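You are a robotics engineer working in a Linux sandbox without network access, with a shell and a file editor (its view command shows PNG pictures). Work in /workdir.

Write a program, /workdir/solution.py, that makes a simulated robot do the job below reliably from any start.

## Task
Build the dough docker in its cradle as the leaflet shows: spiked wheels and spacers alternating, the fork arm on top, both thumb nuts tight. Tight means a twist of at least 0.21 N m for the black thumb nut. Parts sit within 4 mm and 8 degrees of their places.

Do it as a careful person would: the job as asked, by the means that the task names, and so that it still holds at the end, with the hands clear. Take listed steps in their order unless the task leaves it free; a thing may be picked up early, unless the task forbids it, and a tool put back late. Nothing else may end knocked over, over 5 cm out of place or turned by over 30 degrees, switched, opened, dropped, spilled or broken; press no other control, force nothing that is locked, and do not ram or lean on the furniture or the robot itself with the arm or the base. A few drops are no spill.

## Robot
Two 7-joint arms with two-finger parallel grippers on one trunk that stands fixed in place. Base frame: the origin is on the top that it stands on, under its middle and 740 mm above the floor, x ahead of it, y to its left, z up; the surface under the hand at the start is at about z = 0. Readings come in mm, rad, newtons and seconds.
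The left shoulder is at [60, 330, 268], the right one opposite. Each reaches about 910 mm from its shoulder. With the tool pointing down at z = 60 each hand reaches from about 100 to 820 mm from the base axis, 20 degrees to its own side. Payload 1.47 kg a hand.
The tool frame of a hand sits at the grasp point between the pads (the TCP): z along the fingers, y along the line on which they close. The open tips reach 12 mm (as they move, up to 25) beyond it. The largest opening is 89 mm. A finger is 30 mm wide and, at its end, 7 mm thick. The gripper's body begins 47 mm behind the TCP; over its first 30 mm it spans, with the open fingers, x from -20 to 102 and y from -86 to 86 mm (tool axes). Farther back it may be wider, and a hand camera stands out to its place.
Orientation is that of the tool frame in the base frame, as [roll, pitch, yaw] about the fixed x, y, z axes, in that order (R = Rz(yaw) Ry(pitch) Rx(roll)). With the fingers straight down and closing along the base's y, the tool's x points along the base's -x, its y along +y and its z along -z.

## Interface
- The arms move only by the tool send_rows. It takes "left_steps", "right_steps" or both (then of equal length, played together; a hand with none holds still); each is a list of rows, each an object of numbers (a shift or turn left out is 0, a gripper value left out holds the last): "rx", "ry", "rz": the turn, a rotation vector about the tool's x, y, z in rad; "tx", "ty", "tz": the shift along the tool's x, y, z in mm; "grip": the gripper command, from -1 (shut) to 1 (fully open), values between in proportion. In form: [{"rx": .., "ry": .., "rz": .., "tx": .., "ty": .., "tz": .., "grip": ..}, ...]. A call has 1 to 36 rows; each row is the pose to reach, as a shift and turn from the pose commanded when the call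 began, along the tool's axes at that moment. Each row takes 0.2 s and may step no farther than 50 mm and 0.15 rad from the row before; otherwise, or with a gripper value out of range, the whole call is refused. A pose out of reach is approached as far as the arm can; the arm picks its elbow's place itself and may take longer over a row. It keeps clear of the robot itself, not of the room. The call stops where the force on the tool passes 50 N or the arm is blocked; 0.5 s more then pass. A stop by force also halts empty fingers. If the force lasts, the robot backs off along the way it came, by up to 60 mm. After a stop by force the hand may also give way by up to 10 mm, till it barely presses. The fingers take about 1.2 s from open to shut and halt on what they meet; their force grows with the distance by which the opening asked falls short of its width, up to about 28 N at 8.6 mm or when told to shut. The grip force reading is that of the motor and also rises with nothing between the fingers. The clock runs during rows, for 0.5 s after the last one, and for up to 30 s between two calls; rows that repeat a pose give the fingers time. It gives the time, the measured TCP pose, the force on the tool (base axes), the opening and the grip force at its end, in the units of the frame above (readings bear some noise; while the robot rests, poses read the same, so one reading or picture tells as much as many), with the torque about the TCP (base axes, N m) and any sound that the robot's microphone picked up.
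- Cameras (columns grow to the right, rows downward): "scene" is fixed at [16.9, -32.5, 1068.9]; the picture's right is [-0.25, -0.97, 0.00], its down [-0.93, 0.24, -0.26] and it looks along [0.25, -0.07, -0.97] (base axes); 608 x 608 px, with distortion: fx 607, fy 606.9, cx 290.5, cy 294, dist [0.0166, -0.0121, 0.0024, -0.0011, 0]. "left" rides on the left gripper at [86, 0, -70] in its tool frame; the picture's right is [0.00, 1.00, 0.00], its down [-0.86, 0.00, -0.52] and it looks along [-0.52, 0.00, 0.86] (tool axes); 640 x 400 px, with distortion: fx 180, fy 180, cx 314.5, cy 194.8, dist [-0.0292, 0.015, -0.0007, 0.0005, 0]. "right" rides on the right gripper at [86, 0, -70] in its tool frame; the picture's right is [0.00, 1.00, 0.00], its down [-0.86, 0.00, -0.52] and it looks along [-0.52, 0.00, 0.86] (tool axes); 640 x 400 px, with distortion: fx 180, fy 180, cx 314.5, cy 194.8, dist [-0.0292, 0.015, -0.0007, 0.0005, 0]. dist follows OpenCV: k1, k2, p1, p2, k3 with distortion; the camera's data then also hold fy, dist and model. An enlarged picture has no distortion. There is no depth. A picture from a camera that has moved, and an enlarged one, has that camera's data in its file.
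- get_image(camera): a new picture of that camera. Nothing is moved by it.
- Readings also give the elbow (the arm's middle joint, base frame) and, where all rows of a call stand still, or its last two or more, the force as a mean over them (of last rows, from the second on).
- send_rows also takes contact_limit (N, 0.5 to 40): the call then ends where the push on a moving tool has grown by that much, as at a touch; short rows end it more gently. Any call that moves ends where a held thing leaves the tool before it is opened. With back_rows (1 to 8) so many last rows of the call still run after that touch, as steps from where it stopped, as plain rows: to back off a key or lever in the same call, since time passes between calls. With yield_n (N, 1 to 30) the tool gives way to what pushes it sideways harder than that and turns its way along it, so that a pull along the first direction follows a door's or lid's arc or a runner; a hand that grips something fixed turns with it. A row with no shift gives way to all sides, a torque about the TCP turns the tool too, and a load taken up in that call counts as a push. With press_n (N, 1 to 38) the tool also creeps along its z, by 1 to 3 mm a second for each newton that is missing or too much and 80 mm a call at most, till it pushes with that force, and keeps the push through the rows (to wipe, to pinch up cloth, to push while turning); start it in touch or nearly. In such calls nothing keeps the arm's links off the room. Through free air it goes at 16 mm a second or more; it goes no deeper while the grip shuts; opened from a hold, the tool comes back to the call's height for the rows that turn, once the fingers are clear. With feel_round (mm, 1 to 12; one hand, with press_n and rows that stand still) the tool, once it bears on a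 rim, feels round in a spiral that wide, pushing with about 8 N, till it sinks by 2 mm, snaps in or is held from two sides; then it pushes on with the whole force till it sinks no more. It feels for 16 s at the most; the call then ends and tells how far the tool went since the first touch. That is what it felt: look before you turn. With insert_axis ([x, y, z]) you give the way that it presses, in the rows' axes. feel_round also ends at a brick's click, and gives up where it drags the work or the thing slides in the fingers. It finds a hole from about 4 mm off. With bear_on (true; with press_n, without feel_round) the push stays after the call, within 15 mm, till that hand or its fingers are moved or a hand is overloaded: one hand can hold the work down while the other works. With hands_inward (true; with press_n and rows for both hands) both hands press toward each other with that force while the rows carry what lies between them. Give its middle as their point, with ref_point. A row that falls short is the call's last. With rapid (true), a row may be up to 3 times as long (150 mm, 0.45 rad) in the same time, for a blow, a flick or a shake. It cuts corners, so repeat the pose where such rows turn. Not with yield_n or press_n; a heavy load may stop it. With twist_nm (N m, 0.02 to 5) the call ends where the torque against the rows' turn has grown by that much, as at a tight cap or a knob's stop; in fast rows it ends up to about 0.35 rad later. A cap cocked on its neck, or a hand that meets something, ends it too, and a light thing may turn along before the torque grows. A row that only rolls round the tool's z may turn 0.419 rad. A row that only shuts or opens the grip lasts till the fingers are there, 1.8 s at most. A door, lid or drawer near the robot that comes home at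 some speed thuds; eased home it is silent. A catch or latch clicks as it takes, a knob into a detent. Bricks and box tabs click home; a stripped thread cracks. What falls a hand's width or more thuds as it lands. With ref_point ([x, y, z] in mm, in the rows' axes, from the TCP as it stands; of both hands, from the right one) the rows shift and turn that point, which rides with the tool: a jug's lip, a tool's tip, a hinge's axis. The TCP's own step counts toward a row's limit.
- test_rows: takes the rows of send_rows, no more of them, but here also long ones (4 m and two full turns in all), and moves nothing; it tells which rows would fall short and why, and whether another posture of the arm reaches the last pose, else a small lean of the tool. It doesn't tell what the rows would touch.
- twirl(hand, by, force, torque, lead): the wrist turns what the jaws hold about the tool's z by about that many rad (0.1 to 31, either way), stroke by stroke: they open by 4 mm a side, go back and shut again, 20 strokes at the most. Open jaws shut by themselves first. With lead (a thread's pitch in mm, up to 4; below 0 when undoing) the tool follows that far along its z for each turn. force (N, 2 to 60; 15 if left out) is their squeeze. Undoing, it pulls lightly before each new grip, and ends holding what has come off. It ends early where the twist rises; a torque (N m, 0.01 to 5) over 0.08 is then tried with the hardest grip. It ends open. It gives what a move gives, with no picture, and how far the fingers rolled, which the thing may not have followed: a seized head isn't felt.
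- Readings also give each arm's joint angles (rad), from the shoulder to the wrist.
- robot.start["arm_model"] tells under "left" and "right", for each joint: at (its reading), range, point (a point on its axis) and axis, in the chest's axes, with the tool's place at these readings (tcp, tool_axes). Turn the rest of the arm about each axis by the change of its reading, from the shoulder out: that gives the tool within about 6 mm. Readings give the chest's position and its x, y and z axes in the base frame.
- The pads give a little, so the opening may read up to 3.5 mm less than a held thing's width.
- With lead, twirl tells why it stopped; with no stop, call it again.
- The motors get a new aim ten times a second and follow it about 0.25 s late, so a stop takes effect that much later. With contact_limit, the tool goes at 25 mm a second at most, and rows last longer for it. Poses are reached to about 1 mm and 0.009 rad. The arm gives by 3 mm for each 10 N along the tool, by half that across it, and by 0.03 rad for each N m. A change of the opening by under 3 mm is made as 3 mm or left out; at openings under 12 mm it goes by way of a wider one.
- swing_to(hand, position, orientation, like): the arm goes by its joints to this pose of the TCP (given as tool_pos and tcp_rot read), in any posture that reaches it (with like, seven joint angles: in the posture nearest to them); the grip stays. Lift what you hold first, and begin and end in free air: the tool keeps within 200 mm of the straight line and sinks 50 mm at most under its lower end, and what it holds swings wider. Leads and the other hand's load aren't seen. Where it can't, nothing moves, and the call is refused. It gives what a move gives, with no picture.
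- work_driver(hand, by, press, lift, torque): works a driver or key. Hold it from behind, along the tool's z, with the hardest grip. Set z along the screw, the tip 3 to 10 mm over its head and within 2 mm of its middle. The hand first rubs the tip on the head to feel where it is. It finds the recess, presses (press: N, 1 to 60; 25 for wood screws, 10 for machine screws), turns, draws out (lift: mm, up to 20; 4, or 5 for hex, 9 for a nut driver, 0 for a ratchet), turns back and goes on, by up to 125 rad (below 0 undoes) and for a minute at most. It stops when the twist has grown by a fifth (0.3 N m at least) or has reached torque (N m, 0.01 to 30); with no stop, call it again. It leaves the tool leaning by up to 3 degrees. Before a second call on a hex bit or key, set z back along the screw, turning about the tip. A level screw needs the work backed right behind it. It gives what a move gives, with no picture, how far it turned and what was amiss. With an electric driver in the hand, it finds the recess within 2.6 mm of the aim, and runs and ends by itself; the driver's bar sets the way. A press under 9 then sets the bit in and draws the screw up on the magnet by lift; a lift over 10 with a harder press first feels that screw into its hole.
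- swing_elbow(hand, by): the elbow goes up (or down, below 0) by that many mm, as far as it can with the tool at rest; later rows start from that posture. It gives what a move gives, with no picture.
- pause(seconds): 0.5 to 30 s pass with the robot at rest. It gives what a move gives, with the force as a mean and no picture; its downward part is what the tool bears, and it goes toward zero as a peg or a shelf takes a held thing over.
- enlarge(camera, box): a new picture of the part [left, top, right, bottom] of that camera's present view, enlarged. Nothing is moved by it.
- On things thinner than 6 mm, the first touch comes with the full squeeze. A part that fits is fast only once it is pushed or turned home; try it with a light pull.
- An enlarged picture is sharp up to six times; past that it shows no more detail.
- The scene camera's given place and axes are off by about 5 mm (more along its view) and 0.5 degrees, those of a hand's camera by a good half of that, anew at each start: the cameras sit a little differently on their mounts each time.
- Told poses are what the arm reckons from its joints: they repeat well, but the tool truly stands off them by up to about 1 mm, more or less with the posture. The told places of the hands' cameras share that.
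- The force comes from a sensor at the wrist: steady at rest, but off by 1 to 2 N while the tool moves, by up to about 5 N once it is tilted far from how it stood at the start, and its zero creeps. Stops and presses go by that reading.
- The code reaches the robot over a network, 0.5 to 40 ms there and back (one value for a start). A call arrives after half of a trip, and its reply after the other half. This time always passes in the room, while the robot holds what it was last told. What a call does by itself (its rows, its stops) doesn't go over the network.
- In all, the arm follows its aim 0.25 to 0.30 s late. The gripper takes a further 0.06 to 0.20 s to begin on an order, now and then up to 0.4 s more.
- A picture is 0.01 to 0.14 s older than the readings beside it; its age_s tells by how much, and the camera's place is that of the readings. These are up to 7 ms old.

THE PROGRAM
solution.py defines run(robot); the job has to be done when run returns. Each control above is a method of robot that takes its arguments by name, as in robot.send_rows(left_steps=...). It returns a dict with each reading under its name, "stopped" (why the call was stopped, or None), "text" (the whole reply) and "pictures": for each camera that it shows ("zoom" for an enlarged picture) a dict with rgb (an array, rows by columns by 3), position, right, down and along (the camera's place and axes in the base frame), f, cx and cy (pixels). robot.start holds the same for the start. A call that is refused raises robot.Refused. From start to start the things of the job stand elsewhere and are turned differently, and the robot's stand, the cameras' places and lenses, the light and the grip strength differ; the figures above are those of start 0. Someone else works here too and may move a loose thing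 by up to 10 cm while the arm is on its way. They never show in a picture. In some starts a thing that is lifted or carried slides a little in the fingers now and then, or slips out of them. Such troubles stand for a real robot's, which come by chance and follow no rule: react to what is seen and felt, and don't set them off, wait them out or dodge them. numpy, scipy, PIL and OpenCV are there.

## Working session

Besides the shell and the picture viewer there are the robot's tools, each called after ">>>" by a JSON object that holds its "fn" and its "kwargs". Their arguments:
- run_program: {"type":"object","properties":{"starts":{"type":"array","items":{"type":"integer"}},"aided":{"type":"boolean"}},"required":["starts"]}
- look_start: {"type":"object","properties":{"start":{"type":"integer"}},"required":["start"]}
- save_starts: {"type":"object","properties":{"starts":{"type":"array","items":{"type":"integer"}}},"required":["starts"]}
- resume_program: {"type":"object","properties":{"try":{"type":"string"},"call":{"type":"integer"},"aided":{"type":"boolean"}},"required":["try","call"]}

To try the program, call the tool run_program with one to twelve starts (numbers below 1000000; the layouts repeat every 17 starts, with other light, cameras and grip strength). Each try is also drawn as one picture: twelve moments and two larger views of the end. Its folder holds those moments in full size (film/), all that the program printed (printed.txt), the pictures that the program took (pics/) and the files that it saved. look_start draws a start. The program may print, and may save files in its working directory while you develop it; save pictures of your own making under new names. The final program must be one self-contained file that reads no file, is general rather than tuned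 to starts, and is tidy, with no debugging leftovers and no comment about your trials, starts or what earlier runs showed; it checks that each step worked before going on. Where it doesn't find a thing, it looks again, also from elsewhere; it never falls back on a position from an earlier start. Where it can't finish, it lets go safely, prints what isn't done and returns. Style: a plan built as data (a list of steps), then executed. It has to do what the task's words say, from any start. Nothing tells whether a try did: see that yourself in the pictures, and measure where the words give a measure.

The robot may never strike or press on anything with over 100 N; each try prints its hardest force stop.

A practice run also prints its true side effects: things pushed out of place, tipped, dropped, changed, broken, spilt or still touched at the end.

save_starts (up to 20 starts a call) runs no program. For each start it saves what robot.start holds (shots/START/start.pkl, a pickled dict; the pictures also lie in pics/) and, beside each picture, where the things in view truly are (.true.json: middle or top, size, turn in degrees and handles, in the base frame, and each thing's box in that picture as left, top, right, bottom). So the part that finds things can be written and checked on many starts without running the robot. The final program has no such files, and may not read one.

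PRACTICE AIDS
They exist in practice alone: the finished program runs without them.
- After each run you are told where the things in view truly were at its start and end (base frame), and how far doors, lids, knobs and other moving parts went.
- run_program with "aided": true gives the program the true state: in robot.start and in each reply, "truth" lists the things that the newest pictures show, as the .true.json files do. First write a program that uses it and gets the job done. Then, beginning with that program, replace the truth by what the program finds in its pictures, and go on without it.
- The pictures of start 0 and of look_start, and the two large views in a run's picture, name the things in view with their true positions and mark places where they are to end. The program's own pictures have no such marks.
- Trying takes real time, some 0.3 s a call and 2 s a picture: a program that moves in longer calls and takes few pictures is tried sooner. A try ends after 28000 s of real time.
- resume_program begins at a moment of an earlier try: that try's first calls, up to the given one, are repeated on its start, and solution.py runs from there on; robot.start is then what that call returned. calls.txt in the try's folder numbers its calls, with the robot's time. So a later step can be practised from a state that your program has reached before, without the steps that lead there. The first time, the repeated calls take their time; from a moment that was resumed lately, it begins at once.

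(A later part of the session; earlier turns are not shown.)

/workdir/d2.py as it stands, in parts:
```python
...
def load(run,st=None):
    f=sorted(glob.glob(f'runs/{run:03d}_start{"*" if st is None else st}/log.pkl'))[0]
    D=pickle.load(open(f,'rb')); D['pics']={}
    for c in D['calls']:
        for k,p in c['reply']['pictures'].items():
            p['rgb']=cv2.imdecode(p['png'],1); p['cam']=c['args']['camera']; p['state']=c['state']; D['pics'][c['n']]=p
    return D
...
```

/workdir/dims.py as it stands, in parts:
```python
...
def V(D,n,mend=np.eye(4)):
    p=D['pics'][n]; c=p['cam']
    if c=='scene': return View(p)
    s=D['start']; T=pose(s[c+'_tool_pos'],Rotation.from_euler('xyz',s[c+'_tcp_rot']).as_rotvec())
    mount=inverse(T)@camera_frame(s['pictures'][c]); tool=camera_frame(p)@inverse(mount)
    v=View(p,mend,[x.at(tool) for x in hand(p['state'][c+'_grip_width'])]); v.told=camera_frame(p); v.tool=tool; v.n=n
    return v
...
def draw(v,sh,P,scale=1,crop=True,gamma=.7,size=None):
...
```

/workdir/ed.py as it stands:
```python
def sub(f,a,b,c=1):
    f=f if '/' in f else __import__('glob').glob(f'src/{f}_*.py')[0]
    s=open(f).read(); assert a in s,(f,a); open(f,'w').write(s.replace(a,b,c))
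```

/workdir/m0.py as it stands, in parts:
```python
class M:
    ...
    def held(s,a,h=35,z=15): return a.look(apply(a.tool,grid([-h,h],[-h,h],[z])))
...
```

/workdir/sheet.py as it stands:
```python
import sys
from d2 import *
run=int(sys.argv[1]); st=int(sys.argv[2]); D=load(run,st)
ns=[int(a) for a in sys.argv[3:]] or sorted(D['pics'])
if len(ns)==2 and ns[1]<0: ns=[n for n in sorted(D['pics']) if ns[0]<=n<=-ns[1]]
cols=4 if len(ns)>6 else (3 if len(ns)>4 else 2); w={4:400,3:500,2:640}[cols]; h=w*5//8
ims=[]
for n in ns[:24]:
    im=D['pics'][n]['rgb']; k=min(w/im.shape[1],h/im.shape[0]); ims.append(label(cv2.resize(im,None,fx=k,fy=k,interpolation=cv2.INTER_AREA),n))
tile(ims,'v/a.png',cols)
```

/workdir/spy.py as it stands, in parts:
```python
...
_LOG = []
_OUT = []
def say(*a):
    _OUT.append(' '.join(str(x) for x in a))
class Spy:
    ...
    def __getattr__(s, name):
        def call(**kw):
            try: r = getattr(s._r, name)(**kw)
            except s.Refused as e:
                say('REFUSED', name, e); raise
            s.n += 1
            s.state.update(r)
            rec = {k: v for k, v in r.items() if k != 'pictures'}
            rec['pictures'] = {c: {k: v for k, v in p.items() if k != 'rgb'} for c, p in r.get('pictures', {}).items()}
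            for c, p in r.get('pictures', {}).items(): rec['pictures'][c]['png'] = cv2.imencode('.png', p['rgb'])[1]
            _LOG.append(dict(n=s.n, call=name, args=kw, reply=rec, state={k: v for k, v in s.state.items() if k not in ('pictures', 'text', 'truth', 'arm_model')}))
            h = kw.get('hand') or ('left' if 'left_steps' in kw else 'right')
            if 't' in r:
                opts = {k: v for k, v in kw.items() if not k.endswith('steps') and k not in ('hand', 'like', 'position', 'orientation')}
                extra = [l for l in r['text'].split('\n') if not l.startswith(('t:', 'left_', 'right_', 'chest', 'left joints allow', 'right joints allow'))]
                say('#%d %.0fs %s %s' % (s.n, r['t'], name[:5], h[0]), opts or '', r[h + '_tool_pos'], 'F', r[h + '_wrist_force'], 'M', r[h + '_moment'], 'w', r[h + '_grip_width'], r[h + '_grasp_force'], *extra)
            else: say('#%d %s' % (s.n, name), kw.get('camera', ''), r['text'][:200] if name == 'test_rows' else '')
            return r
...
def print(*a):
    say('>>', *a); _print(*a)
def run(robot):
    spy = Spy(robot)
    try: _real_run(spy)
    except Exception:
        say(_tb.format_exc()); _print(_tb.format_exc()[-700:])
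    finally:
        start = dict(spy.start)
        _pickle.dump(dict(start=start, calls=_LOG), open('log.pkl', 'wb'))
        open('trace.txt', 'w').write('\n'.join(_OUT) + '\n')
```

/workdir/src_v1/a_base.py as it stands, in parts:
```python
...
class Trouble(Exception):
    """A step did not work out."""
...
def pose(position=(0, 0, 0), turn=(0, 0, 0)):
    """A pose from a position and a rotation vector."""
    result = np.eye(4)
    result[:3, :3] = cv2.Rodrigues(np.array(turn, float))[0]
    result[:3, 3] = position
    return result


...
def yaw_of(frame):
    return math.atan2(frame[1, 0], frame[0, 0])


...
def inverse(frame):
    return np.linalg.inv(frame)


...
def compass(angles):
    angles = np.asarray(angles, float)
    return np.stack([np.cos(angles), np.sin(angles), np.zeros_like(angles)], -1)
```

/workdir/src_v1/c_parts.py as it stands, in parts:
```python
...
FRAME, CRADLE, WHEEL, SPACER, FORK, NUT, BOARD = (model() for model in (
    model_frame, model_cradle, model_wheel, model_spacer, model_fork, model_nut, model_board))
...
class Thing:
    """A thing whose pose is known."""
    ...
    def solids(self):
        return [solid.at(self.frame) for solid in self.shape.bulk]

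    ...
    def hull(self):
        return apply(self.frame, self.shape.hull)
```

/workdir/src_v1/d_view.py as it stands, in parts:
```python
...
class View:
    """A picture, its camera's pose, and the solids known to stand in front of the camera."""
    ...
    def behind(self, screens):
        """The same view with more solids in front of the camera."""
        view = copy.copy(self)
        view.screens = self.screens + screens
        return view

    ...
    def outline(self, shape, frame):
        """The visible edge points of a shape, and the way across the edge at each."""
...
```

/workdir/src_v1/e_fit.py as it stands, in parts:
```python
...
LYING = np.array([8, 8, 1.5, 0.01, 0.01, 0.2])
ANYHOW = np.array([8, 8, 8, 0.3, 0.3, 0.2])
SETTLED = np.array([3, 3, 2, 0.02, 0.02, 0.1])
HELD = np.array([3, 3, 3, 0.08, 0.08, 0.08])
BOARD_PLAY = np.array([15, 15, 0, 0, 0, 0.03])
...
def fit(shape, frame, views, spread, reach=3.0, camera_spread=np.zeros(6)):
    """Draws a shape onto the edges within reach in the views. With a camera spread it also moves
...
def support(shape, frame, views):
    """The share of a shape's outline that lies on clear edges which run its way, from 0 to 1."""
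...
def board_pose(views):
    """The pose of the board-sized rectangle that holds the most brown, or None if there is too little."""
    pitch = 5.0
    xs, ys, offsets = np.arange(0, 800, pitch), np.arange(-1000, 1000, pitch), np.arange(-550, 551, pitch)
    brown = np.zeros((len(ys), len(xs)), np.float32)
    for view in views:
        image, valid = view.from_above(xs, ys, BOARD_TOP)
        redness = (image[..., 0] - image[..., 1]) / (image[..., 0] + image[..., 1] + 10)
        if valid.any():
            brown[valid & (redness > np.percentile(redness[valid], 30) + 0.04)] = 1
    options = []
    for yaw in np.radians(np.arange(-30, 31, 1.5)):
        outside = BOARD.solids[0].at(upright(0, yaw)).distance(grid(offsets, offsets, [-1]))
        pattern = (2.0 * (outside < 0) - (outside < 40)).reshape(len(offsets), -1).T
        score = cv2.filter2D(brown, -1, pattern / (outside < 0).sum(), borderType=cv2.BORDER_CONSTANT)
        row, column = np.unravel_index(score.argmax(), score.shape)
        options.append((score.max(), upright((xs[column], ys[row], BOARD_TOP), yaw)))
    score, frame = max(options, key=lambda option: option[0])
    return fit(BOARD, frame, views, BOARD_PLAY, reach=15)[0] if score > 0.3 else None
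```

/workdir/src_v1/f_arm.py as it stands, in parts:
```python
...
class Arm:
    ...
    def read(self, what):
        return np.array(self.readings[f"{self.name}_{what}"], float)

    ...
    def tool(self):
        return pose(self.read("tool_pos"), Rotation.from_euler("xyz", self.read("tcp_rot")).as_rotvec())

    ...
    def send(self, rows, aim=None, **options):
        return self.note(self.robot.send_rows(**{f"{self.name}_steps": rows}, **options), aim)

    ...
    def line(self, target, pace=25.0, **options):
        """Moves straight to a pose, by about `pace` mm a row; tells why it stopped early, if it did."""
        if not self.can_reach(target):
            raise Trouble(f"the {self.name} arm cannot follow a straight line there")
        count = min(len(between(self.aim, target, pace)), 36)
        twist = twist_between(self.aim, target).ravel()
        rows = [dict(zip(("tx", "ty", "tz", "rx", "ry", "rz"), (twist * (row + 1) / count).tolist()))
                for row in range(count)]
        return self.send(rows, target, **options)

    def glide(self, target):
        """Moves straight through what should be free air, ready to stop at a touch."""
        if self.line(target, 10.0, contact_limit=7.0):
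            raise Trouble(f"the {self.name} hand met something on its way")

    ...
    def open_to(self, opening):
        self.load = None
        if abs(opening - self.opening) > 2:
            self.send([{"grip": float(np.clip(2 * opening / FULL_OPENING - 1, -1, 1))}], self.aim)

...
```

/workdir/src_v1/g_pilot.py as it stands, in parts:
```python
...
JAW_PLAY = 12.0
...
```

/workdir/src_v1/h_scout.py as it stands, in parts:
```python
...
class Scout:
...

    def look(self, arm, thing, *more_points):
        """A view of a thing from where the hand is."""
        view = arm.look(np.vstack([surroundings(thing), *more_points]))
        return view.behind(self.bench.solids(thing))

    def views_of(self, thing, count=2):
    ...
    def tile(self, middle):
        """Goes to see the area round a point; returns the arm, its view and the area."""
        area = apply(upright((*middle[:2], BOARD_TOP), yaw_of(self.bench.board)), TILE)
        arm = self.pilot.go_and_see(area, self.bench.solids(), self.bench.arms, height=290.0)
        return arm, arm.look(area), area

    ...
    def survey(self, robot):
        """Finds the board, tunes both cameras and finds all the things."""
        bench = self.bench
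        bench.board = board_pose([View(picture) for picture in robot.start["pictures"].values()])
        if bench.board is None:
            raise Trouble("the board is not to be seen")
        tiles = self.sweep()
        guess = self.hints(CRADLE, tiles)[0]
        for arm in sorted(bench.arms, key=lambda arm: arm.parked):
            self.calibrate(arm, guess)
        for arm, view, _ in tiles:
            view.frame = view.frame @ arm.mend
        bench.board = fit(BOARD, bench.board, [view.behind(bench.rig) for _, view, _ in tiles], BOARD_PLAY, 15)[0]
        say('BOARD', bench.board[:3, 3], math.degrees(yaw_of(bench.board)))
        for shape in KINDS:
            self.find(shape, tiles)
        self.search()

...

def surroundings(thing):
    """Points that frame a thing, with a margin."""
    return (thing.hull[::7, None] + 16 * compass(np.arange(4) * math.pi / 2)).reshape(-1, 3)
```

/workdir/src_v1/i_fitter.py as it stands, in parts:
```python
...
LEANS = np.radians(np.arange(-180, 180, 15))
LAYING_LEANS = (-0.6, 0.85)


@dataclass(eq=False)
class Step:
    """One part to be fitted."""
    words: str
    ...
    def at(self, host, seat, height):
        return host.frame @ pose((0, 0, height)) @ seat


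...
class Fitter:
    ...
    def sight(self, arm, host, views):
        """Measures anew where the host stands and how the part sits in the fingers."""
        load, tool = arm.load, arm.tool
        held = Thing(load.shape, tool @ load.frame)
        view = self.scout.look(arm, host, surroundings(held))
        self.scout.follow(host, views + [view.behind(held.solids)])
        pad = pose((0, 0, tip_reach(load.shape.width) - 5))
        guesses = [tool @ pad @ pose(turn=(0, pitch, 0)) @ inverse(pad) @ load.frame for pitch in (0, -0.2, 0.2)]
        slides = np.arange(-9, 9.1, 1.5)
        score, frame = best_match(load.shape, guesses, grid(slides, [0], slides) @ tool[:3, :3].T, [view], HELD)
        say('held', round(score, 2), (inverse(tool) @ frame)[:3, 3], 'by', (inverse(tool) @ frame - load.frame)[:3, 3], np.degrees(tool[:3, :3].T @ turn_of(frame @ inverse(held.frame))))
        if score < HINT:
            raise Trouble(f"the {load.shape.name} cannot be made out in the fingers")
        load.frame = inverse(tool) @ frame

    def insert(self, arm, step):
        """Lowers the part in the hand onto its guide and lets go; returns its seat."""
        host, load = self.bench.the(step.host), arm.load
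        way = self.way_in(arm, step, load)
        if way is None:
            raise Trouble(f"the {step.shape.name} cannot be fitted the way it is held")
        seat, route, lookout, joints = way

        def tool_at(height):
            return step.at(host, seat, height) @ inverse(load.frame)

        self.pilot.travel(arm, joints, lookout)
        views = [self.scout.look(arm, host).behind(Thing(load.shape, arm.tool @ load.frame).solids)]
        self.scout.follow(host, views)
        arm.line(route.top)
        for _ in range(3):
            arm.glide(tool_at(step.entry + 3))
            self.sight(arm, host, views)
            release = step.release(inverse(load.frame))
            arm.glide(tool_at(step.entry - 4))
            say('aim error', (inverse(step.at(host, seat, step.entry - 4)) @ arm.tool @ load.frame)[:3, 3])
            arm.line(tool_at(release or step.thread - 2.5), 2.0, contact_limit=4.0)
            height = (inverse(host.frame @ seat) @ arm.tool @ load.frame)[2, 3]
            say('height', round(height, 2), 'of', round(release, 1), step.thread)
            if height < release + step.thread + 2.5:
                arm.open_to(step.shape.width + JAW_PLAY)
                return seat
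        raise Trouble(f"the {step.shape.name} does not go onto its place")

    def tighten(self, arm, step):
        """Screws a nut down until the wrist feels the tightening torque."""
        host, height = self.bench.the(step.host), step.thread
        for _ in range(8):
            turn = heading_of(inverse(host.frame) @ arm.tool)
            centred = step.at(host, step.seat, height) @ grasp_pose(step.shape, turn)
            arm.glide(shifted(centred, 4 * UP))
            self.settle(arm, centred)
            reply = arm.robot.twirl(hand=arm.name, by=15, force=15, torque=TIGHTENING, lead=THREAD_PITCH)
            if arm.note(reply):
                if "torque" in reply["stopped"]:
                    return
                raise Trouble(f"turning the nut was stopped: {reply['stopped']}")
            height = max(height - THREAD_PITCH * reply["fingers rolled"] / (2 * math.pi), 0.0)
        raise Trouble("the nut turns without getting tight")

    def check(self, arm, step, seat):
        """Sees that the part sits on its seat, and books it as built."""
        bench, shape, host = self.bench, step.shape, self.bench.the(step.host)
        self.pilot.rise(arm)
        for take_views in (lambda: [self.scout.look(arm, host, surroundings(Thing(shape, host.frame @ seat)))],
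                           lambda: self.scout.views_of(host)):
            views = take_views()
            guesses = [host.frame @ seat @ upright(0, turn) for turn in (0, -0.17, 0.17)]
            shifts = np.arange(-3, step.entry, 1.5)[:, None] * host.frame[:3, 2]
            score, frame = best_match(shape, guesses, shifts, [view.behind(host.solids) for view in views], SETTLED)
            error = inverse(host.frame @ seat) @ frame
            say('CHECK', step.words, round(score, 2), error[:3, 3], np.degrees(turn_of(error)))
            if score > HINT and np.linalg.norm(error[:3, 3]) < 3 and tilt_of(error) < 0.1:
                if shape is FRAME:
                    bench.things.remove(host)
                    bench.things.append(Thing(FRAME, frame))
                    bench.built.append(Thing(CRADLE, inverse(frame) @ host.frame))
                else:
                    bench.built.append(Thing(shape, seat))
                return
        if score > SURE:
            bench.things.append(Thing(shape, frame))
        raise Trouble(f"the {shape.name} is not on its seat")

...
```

```bash
cd /workdir && T=runs/019_start2/trace.txt; grep '^#246' $T | cut -c100-; grep -B3 '^held' $T | grep -E 'enlarge|held' | paste - - | awk '{print $1,$3,$5,$6,$7,$8,$9}' | tr '\n' ';'; python3 sheet.py 19 2 131 134 140 270 222 244 224 229 545
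```

```text
0.0] w 54.7 26.8 stopped in row 16 (left hand): the force on the tool changed by as much as was asked; the commanded pose now lies on the row's line, as far along as the tool got
#134 right 0.75 [-37.3 -0.52 82.21] by;#159 right 0.8 [-1.49 -0.34 18.4 ];#181 left 0.78 [-0.99 -0.81 22.33] by;#202 left 0.79 [-0.37 -0.53 17.77] by;#223 left 0.79 [-0.39 -0.71 21.95] by;#244 left 0.81 [-1.82 -0.93 18.33] by;#248 left 0.79 [-2.13 -0.85 18.19] by;#270 right 0.8 [-1.97 -0.32 24.31] by;#291 right 0.81 [-2.32 -0.15 18.76] by;#312 right 0.76 [-0.7 -0.03 22.72] by;#316 right 0.81 [-0.83 -0.39 22.64] by;#337 right 0.8 [-1.95 -0.21 18.1 ];#378 left 0.75 [-4.1 -0.83 25.83] by;#382 left 0.76 [-1.18 -0.96 22.4 ];#403 left 0.79 [-1.17 -0.68 17.3 ];#444 right 0.79 [-4.15 -0.24 26.33] by;#448 right 0.8 [-1.68 0.03 23.17] by;#452 right 0.78 [-1.8 -0.33 23.83] by;#473 left 0.79 [-1.3 -0.44 18.44] by;#494 right 0.81 [-0.26 -0.22 22.14] by;#515 right 0.84 [-0.83 -0.5 21.67] by;#545 right 0.9 [-0.48 -0.36 20.68] by;Traceback (most recent call last):
  File "/workdir/sheet.py", line 9, in <module>
    im=D['pics'][n]['rgb']; k=min(w/im.shape[1],h/im.shape[0]); ims.append(label(cv2.resize(im,None,fx=k,fy=k,interpolation=cv2.INTER_AREA),n))
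       ~~~~~~~~~^^^
KeyError: 222
```

```bash
cd /workdir && python3 sheet.py 19 2 131 134 270 378 444 312 244 229 545
```

```text
(no output)
```

View /workdir/v/a.png

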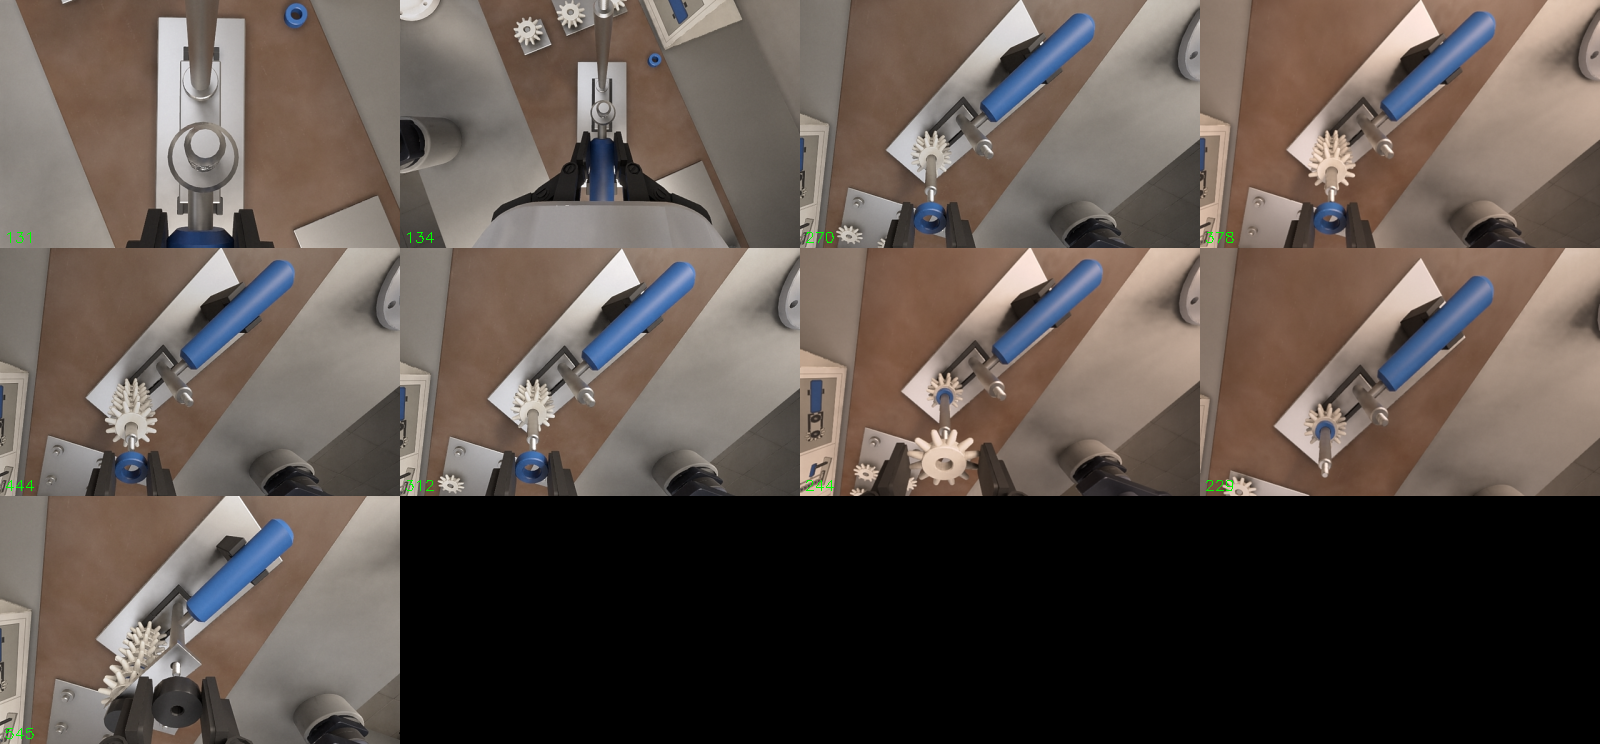

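```bash
cd /workdir && cat > t9.py <<'E'
from dims import *
D=load(19,2); ns=sorted(D['pics'])[:8]
B=board_pose([View(p) for p in D['start']['pictures'].values()]); print(B[:3,3],np.degrees(yaw_of(B)))
vs=[V(D,n) for n in ns]
for reach in (15,25):
    B2=fit(BOARD,B,vs,BOARD_PLAY,reach)[0]; print(B2[:3,3],np.degrees(yaw_of(B2)),support(BOARD,B2,vs))
B3=board_pose(vs); print(B3[:3,3],np.degrees(yaw_of(B3)),support(BOARD,B3,vs))
tile([draw(v,BOARD,B3,.62,False) for v in vs],'v/a.png',4)
for v in vs: print(v.outline(BOARD,B)[2].sum())
E
python3 t9.py
```

```text
[356.81 -72.28  14.  ] -1.783927444376607
[360.35 -77.13  14.  ] -1.4756735798955565 0.3348550731789558
[353.61 -77.28  14.  ] -0.09101457723127687 0.5720624189104686
[353.61 -77.28  14.  ] -0.08884936887732812 0.5706645687092181
30
34
32
27
36
31
31
29
```

View /workdir/v/a.png

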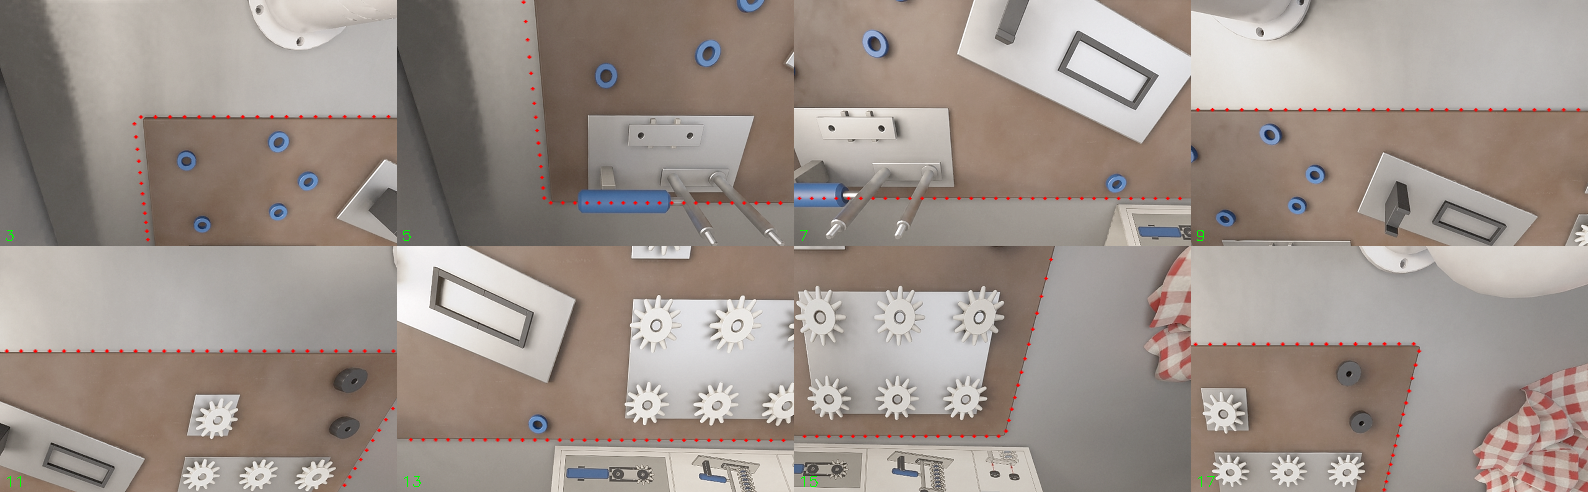

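```bash
cd /workdir && python3 - <<'E'
from ed import sub
sub('c','443','440',9)
sub('e','BOARD_PLAY, reach=15)','BOARD_PLAY, reach=25)')
sub('e','SETTLED = np.array([3, 3, 2, 0.02, 0.02, 0.1])','SETTLED = np.array([3, 3, 0.4, 0.01, 0.01, 0.1])')
sub('h','''BOARD_PLAY, 15)[0]''','''BOARD_PLAY, 25)[0]''')
sub('h','''    def look(self, arm, thing, *more_points):
        """A view of a thing from where the hand is."""
        view = arm.look(np.vstack([surroundings(thing), *more_points]))
        return view.behind(self.bench.solids(thing))
''','''    def look(self, arm, thing, points=None, margin=16.0):
        """A view of a thing from where the hand is, framing all of it or just some points."""
        points = thing.hull if points is None else points
        around = points[::5, None] + margin * compass(np.arange(4) * math.pi / 2)
        return arm.look(around.reshape(-1, 3)).behind(self.bench.solids(thing))
''')
s=open('src/h_scout.py').read(); open('src/h_scout.py','w').write(s[:s.index('def surroundings')])
sub('f','''        return self.send(rows, target, **options)

''','''        start, way = self.aim, target[:3, 3] - self.aim[:3, 3]
        stopped = self.send(rows, target, **options)
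        if stopped:
            share = (self.tool[:3, 3] - start[:3, 3]) @ way / max(way @ way, 1e-6)
            self.aim = start @ pose(*twist.reshape(2, 3) * share)
        return stopped

''')
sub('i','''        view = self.scout.look(arm, host, surroundings(held))
''','''        underside = held.hull[held.hull[:, 2] < held.hull[:, 2].min() + 12]
        guides = host.hull[np.linalg.norm((host.hull - underside.mean(0)) * (1, 1, 2), axis=1) < 95]
        view = self.scout.look(arm, host, np.vstack([underside, guides]), 6.0)
''')
s=open('src/i_fitter.py').read()
a=s.index('        for _ in range(3):\n            arm.glide(tool_at(step.entry + 3))'); b=s.index('    def tighten')
s=s[:a]+'''        for offsets in TAPS:
            arm.glide(tool_at(step.entry + 3))
            self.sight(arm, host, views)
            release, height = step.release(inverse(load.frame)), step.entry - 8
            for offset in offsets:
                arm.glide(tool_at(height + 4) @ pose((*offset, 0)))
                arm.line(tool_at(release or step.thread - 2.5) @ pose((*offset, 0)), 2.0, contact_limit=4.0)
                height = (inverse(host.frame @ seat) @ arm.tool @ load.frame)[2, 3]
                say('height', round(height, 2), 'of', round(release, 1), step.thread, offset, 'at', (inverse(arm.tool) @ step.at(host, seat, height) - load.frame)[:2, 3] * -1)
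                if height < release + step.thread + 2.5:
                    arm.open_to(step.shape.width + JAW_PLAY)
                    return seat
        raise Trouble(f"the {step.shape.name} does not go onto its place")

'''+s[b:]
s=s.replace('''LAYING_LEANS = (-0.6, 0.85)
''','''LAYING_LEANS = (-0.6, 0.85)
# Where a part that catches on its guide is tried next, along the tool's x and y; it is sighted anew for each row.
TAPS = (((0, 0), (0, 0), (0.7, 0), (-0.7, 0)),
        ((0, 0), (0, 0.7), (0, -0.7), (1.4, 0), (-1.4, 0)),
        ((0, 0), (0.8, 0.8), (-0.8, -0.8), (0.8, -0.8), (-0.8, 0.8), (2.2, 0), (-2.2, 0)))
''')
s=s.replace('''self.scout.look(arm, host, surroundings(Thing(shape, host.frame @ seat)))''','''self.scout.look(arm, host, Thing(shape, host.frame @ seat).hull, 25.0)''')
s=s.replace('''for view in views], SETTLED)''','''for view in views], LYING)''')
open('src/i_fitter.py','w').write(s)
sub('./spy.py','''            try: r = getattr(s._r, name)(**kw)
''','''            t0 = _time.time()
            try: r = getattr(s._r, name)(**kw)
''')
sub('./spy.py','''            s.n += 1
''','''            s.n += 1; _T[name] = _T.get(name, 0) + _time.time() - t0
''')
sub('./spy.py','_OUT = []\n','_OUT = []\n_T = {}\n')
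sub('./spy.py','''    spy = Spy(robot)
''','''    spy = Spy(robot); t0 = _time.time()
    import cProfile, pstats, io
    prof = cProfile.Profile(); prof.enable()
''')
sub('./spy.py','''        start = dict(spy.start)
''','''        prof.disable(); out = io.StringIO(); pstats.Stats(prof, stream=out).sort_stats('cumtime').print_stats(60); open('prof.txt', 'w').write(out.getvalue())
        say('TIME', round(_time.time() - t0), {k: round(v) for k, v in _T.items()}, 'cpu', round(_time.process_time()), 'cores', _os.cpu_count(), _time.ctime(t0))
        start = dict(spy.start)
''')
E
python3 build.py
```

```text
(no output)
```

>>> {"fn": "run_program", "kwargs": {"starts": [0,1,6,16]}}

```text
start 0: the program ran to its end; ended at 402 s after 150 calls; force stops 0; side effects: none; picture: runs/020_start0/film.png
truly, at the start (base frame, mm): docker cradle middle [329.0, -205.0, 56.0], turned 37.0 degrees; docker frame middle [420.0, -465.0, 95.0], turned -90.0 degrees; spiked wheel middle [405.0, 20.0, 31.0], turned -90.0 degrees; spacer middle [300.0, -370.0, 19.0], turned -90.0 degrees; spiked wheel middle [405.0, 108.0, 31.0], turned -90.0 degrees; spacer middle [272.0, -408.0, 19.0], turned 89.0 degrees; spiked wheel middle [405.0, 196.0, 31.0], turned -90.0 degrees; spacer middle [287.0, -549.0, 19.0], turned 31.0 degrees; spiked wheel middle [315.0, 20.0, 31.0], turned -90.0 degrees; spacer middle [213.0, -510.0, 19.0], turned -136.0 degrees; spiked wheel middle [315.0, 108.0, 31.0], turned -90.0 degrees; spacer middle [138.0, -402.0, 12.0], turned 156.0 degrees; spiked wheel middle [315.0, 196.0, 31.0], turned -90.0 degrees; spacer middle [115.0, -524.0, 5.0], turned -163.0 degrees; spiked wheel middle [225.0, 20.0, 31.0], turned -90.0 degrees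; fork arm middle [361.0, -460.0, 29.0], turned -90.0 degrees
truly, at the end (base frame, mm): docker cradle middle [329.0, -205.0, 56.0], turned 37.0 degrees; docker frame middle [346.0, -193.0, 100.0], turned 37.0 degrees; spiked wheel middle [405.0, 20.0, 31.0], turned -90.0 degrees; spacer middle [300.0, -370.0, 19.0], turned -90.0 degrees; spiked wheel middle [405.0, 108.0, 31.0], turned -90.0 degrees; spacer middle [272.0, -408.0, 19.0], turned 89.0 degrees; spiked wheel middle [405.0, 196.0, 31.0], turned -90.0 degrees; spacer middle [287.0, -549.0, 19.0], turned 31.0 degrees; spiked wheel middle [315.0, 20.0, 31.0], turned -90.0 degrees; spacer middle [213.0, -510.0, 19.0], turned -137.0 degrees; spiked wheel middle [315.0, 108.0, 31.0], turned -90.0 degrees; spacer middle [138.0, -402.0, 12.0], turned 156.0 degrees; spiked wheel middle [315.0, 196.0, 31.0], turned -90.0 degrees; spacer middle [115.0, -524.0, 5.0], turned -163.0 degrees; spiked wheel middle [225.0, 20.0, 31.0], turned -90.0 degrees; fork arm middle [361.0, -460.0, 29.0], turned -90.0 degrees
frame in the cradle: the right arm cannot follow a straight line there
frame in the cradle: the right arm cannot follow a straight line there
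frame in the cradle: the right arm cannot follow a straight line there
frame in the cradle: the right arm cannot follow a straight line there
frame in the cradle: the right arm cannot follow a straight line there
frame in the cradle: the right arm cannot follow a straight line there
~~~~~~~~~^^^^^
  File "solution.py", line 1537, in run
    pilot.park(arm)
    ~~~~~~~~~~^^^^^
  File "solution.py", line 1024, in park
    self.rise(arm)
    ~~~~~~~~~^^^^^
  File "solution.py", line 1018, in rise
    if climb > 8 and move(shifted(arm.aim, way * min(climb, most) / way[2])):
                     ~~~~^^^^^^^^^^^^^^^^^^^^^^^^^^^^^^^^^^^^^^^^^^^^^^^^^^^
  File "solution.py", line 852, in glide
    if self.line(target, 10.0, contact_limit=7.0):
       ~~~~~~~~~^^^^^^^^^^^^^^^^^^^^^^^^^^^^^^^^^
  File "solution.py", line 838, in line
    raise Trouble(f"the {self.name} arm cannot follow a straight line there")
<run_path>.Trouble: the right arm cannot follow a straight line there

start 1: the program ran to its end; ended at 408 s after 155 calls; force stops 0; side effects: none; picture: runs/020_start1/film.png
truly, at the start (base frame, mm): docker cradle middle [482.0, -241.0, 54.0], turned 176.0 degrees; docker frame middle [470.0, -465.0, 95.0], turned -90.0 degrees; spiked wheel middle [455.0, 20.0, 31.0], turned -90.0 degrees; spacer middle [324.0, -375.0, 19.0], turned -18.0 degrees; spiked wheel middle [455.0, 108.0, 31.0], turned -90.0 degrees; spacer middle [350.0, -432.0, 19.0], turned -90.0 degrees; spiked wheel middle [455.0, 196.0, 31.0], turned -90.0 degrees; spacer middle [380.0, -589.0, 19.0], turned 57.0 degrees; spiked wheel middle [365.0, 20.0, 31.0], turned -90.0 degrees; spacer middle [258.0, -556.0, 19.0], turned -68.0 degrees; spiked wheel middle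 [365.0, 108.0, 31.0], turned -90.0 degrees; spacer middle [180.0, -331.0, 5.0], turned 135.0 degrees; spiked wheel middle [365.0, 196.0, 31.0], turned -90.0 degrees; spacer middle [201.0, -474.0, 19.0], turned -96.0 degrees; spiked wheel middle [275.0, 20.0, 31.0], turned -90.0 degrees; fork arm middle [411.0, -460.0, 29.0], turned -90.0 degrees
truly, at the end (base frame, mm): docker cradle middle [482.0, -241.0, 54.0], turned 176.0 degrees; docker frame middle [462.0, -239.0, 99.0], turned 176.0 degrees; spiked wheel middle [455.0, 20.0, 31.0], turned -90.0 degrees; spacer middle [324.0, -375.0, 19.0], turned -18.0 degrees; spiked wheel middle [455.0, 108.0, 31.0], turned -90.0 degrees; spacer middle [350.0, -432.0, 19.0], turned -90.0 degrees; spiked wheel middle [455.0, 196.0, 31.0], turned -90.0 degrees; spacer middle [380.0, -589.0, 19.0], turned 57.0 degrees; spiked wheel middle [365.0, 20.0, 31.0], turned -90.0 degrees; spacer middle [258.0, -556.0, 19.0], turned -68.0 degrees; spiked wheel middle [365.0, 108.0, 31.0], turned -90.0 degrees; spacer middle [180.0, -331.0, 5.0], turned 135.0 degrees; spiked wheel middle [365.0, 196.0, 31.0], turned -90.0 degrees; spacer middle [201.0, -474.0, 19.0], turned -96.0 degrees; spiked wheel middle [275.0, 20.0, 31.0], turned -90.0 degrees; fork arm middle [411.0, -460.0, 29.0], turned -90.0 degrees
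frame in the cradle: the right arm cannot follow a straight line there
frame in the cradle: the right arm cannot follow a straight line there
frame in the cradle: the right arm cannot follow a straight line there
frame in the cradle: the right arm cannot follow a straight line there
frame in the cradle: the right arm cannot follow a straight line there
frame in the cradle: the right arm cannot follow a straight line there
~~~~~~~~~^^^^^
  File "solution.py", line 1537, in run
    pilot.park(arm)
    ~~~~~~~~~~^^^^^
  File "solution.py", line 1024, in park
    self.rise(arm)
    ~~~~~~~~~^^^^^
  File "solution.py", line 1018, in rise
    if climb > 8 and move(shifted(arm.aim, way * min(climb, most) / way[2])):
                     ~~~~^^^^^^^^^^^^^^^^^^^^^^^^^^^^^^^^^^^^^^^^^^^^^^^^^^^
  File "solution.py", line 852, in glide
    if self.line(target, 10.0, contact_limit=7.0):
       ~~~~~~~~~^^^^^^^^^^^^^^^^^^^^^^^^^^^^^^^^^
  File "solution.py", line 838, in line
    raise Trouble(f"the {self.name} arm cannot follow a straight line there")
<run_path>.Trouble: the right arm cannot follow a straight line there

start 6: the program ran to its end; ended at 0 s after 0 calls; force stops 0; side effects: none; picture: runs/020_start6/film.png
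truly, at the start (base frame, mm): docker cradle middle [352.0, -287.0, 56.0], turned 77.0 degrees; docker frame middle [420.0, -565.0, 95.0], turned -90.0 degrees; spiked wheel middle [405.0, -80.0, 31.0], turned -90.0 degrees; spacer middle [464.0, -414.0, 19.0], turned -42.0 degrees; spiked wheel middle [405.0, 8.0, 31.0], turned -90.0 degrees; spacer middle [291.0, -642.0, 19.0], turned 127.0 degrees; spiked wheel middle [405.0, 96.0, 31.0], turned -90.0 degrees; spacer middle [279.0, -536.0, 19.0], turned -77.0 degrees; spiked wheel middle [315.0, -80.0, 31.0], turned -90.0 degrees; spacer middle [164.0, -495.0, 19.0], turned -153.0 degrees; spiked wheel middle [315.0, 8.0, 31.0], turned -90.0 degrees; spacer middle [192.0, -424.0, 19.0], turned 158.0 degrees; spiked wheel middle [315.0, 96.0, 31.0], turned -90.0 degrees; spacer middle [257.0, -490.0, 19.0], turned 118.0 degrees; spiked wheel middle [225.0, -80.0, 31.0], turned -90.0 degrees; fork arm middle [361.0, -560.0, 29.0], turned -90.0 degrees
truly, at the end (base frame, mm): docker cradle middle [352.0, -287.0, 56.0], turned 77.0 degrees; docker frame middle [420.0, -565.0, 95.0], turned -90.0 degrees; spiked wheel middle [405.0, -80.0, 31.0], turned -90.0 degrees; spacer middle [464.0, -414.0, 19.0], turned -42.0 degrees; spiked wheel middle [405.0, 8.0, 31.0], turned -90.0 degrees; spacer middle [291.0, -642.0, 19.0], turned 127.0 degrees; spiked wheel middle [405.0, 96.0, 31.0], turned -90.0 degrees; spacer middle [279.0, -536.0, 19.0], turned -77.0 degrees; spiked wheel middle [315.0, -80.0, 31.0], turned -90.0 degrees; spacer middle [164.0, -495.0, 19.0], turned -153.0 degrees; spiked wheel middle [315.0, 8.0, 31.0], turned -90.0 degrees; spacer middle [192.0, -424.0, 19.0], turned 158.0 degrees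; spiked wheel middle [315.0, 96.0, 31.0], turned -90.0 degrees; spacer middle [257.0, -490.0, 19.0], turned 118.0 degrees; spiked wheel middle [225.0, -80.0, 31.0], turned -90.0 degrees; fork arm middle [361.0, -560.0, 29.0], turned -90.0 degrees
for middle in apply(self.bench.board, middles)]
            ~~~~~~~~~^^^^^^^^
  File "solution.py", line 1092, in tile
    arm = self.pilot.go_and_see(area, self.bench.solids(), self.bench.arms, height=290.0)
  File "solution.py", line 1056, in go_and_see
    self.travel(arm, joints, tool)
    ~~~~~~~~~~~^^^^^^^^^^^^^^^^^^^
  File "solution.py", line 1028, in travel
    self.park(self.other(arm))
    ~~~~~~~~~^^^^^^^^^^^^^^^^^
  File "solution.py", line 1025, in park
    self.swing(arm, arm.parking)
    ~~~~~~~~~~^^^^^^^^^^^^^^^^^^
  File "solution.py", line 1012, in swing
    raise Trouble(f"the {arm.name} arm has no clear way there")
<run_path>.Trouble: the left arm has no clear way there

start 16: the program ran to its end; ended at 0 s after 0 calls; force stops 0; side effects: none; picture: runs/020_start16/film.png
truly, at the start (base frame, mm): docker cradle middle [385.0, -260.0, 56.0], turned -4.0 degrees; docker frame middle [470.0, -565.0, 95.0], turned -90.0 degrees; spiked wheel middle [455.0, -80.0, 31.0], turned -90.0 degrees; spacer middle [431.0, -374.0, 19.0], turned 87.0 degrees; spiked wheel middle [455.0, 8.0, 31.0], turned -90.0 degrees; spacer middle [331.0, -528.0, 19.0], turned -180.0 degrees; spiked wheel middle [455.0, 96.0, 31.0], turned -90.0 degrees; spacer middle [349.0, -619.0, 19.0], turned -139.0 degrees; spiked wheel middle [365.0, -80.0, 31.0], turned -90.0 degrees; spacer middle [247.0, -598.0, 19.0], turned 21.0 degrees; spiked wheel middle [365.0, 8.0, 31.0], turned -90.0 degrees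; spacer middle [230.0, -452.0, 19.0], turned -125.0 degrees; spiked wheel middle [365.0, 96.0, 31.0], turned -90.0 degrees; spacer middle [288.0, -413.0, 19.0], turned 137.0 degrees; spiked wheel middle [275.0, -80.0, 31.0], turned -90.0 degrees; fork arm middle [411.0, -560.0, 29.0], turned -90.0 degrees
truly, at the end (base frame, mm): docker cradle middle [385.0, -260.0, 56.0], turned -4.0 degrees; docker frame middle [470.0, -565.0, 95.0], turned -90.0 degrees; spiked wheel middle [455.0, -80.0, 31.0], turned -90.0 degrees; spacer middle [431.0, -374.0, 19.0], turned 87.0 degrees; spiked wheel middle [455.0, 8.0, 31.0], turned -90.0 degrees; spacer middle [331.0, -528.0, 19.0], turned -180.0 degrees; spiked wheel middle [455.0, 96.0, 31.0], turned -90.0 degrees; spacer middle [349.0, -619.0, 19.0], turned -139.0 degrees; spiked wheel middle [365.0, -80.0, 31.0], turned -90.0 degrees; spacer middle [247.0, -598.0, 19.0], turned 21.0 degrees; spiked wheel middle [365.0, 8.0, 31.0], turned -90.0 degrees; spacer middle [230.0, -452.0, 19.0], turned -125.0 degrees; spiked wheel middle [365.0, 96.0, 31.0], turned -90.0 degrees; spacer middle [288.0, -413.0, 19.0], turned 137.0 degrees; spiked wheel middle [275.0, -80.0, 31.0], turned -90.0 degrees; fork arm middle [411.0, -560.0, 29.0], turned -90.0 degrees
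for middle in apply(self.bench.board, middles)]
            ~~~~~~~~~^^^^^^^^
  File "solution.py", line 1092, in tile
    arm = self.pilot.go_and_see(area, self.bench.solids(), self.bench.arms, height=290.0)
  File "solution.py", line 1056, in go_and_see
    self.travel(arm, joints, tool)
    ~~~~~~~~~~~^^^^^^^^^^^^^^^^^^^
  File "solution.py", line 1028, in travel
    self.park(self.other(arm))
    ~~~~~~~~~^^^^^^^^^^^^^^^^^
  File "solution.py", line 1025, in park
    self.swing(arm, arm.parking)
    ~~~~~~~~~~^^^^^^^^^^^^^^^^^^
  File "solution.py", line 1012, in swing
    raise Trouble(f"the {arm.name} arm has no clear way there")
<run_path>.Trouble: the left arm has no clear way there
```

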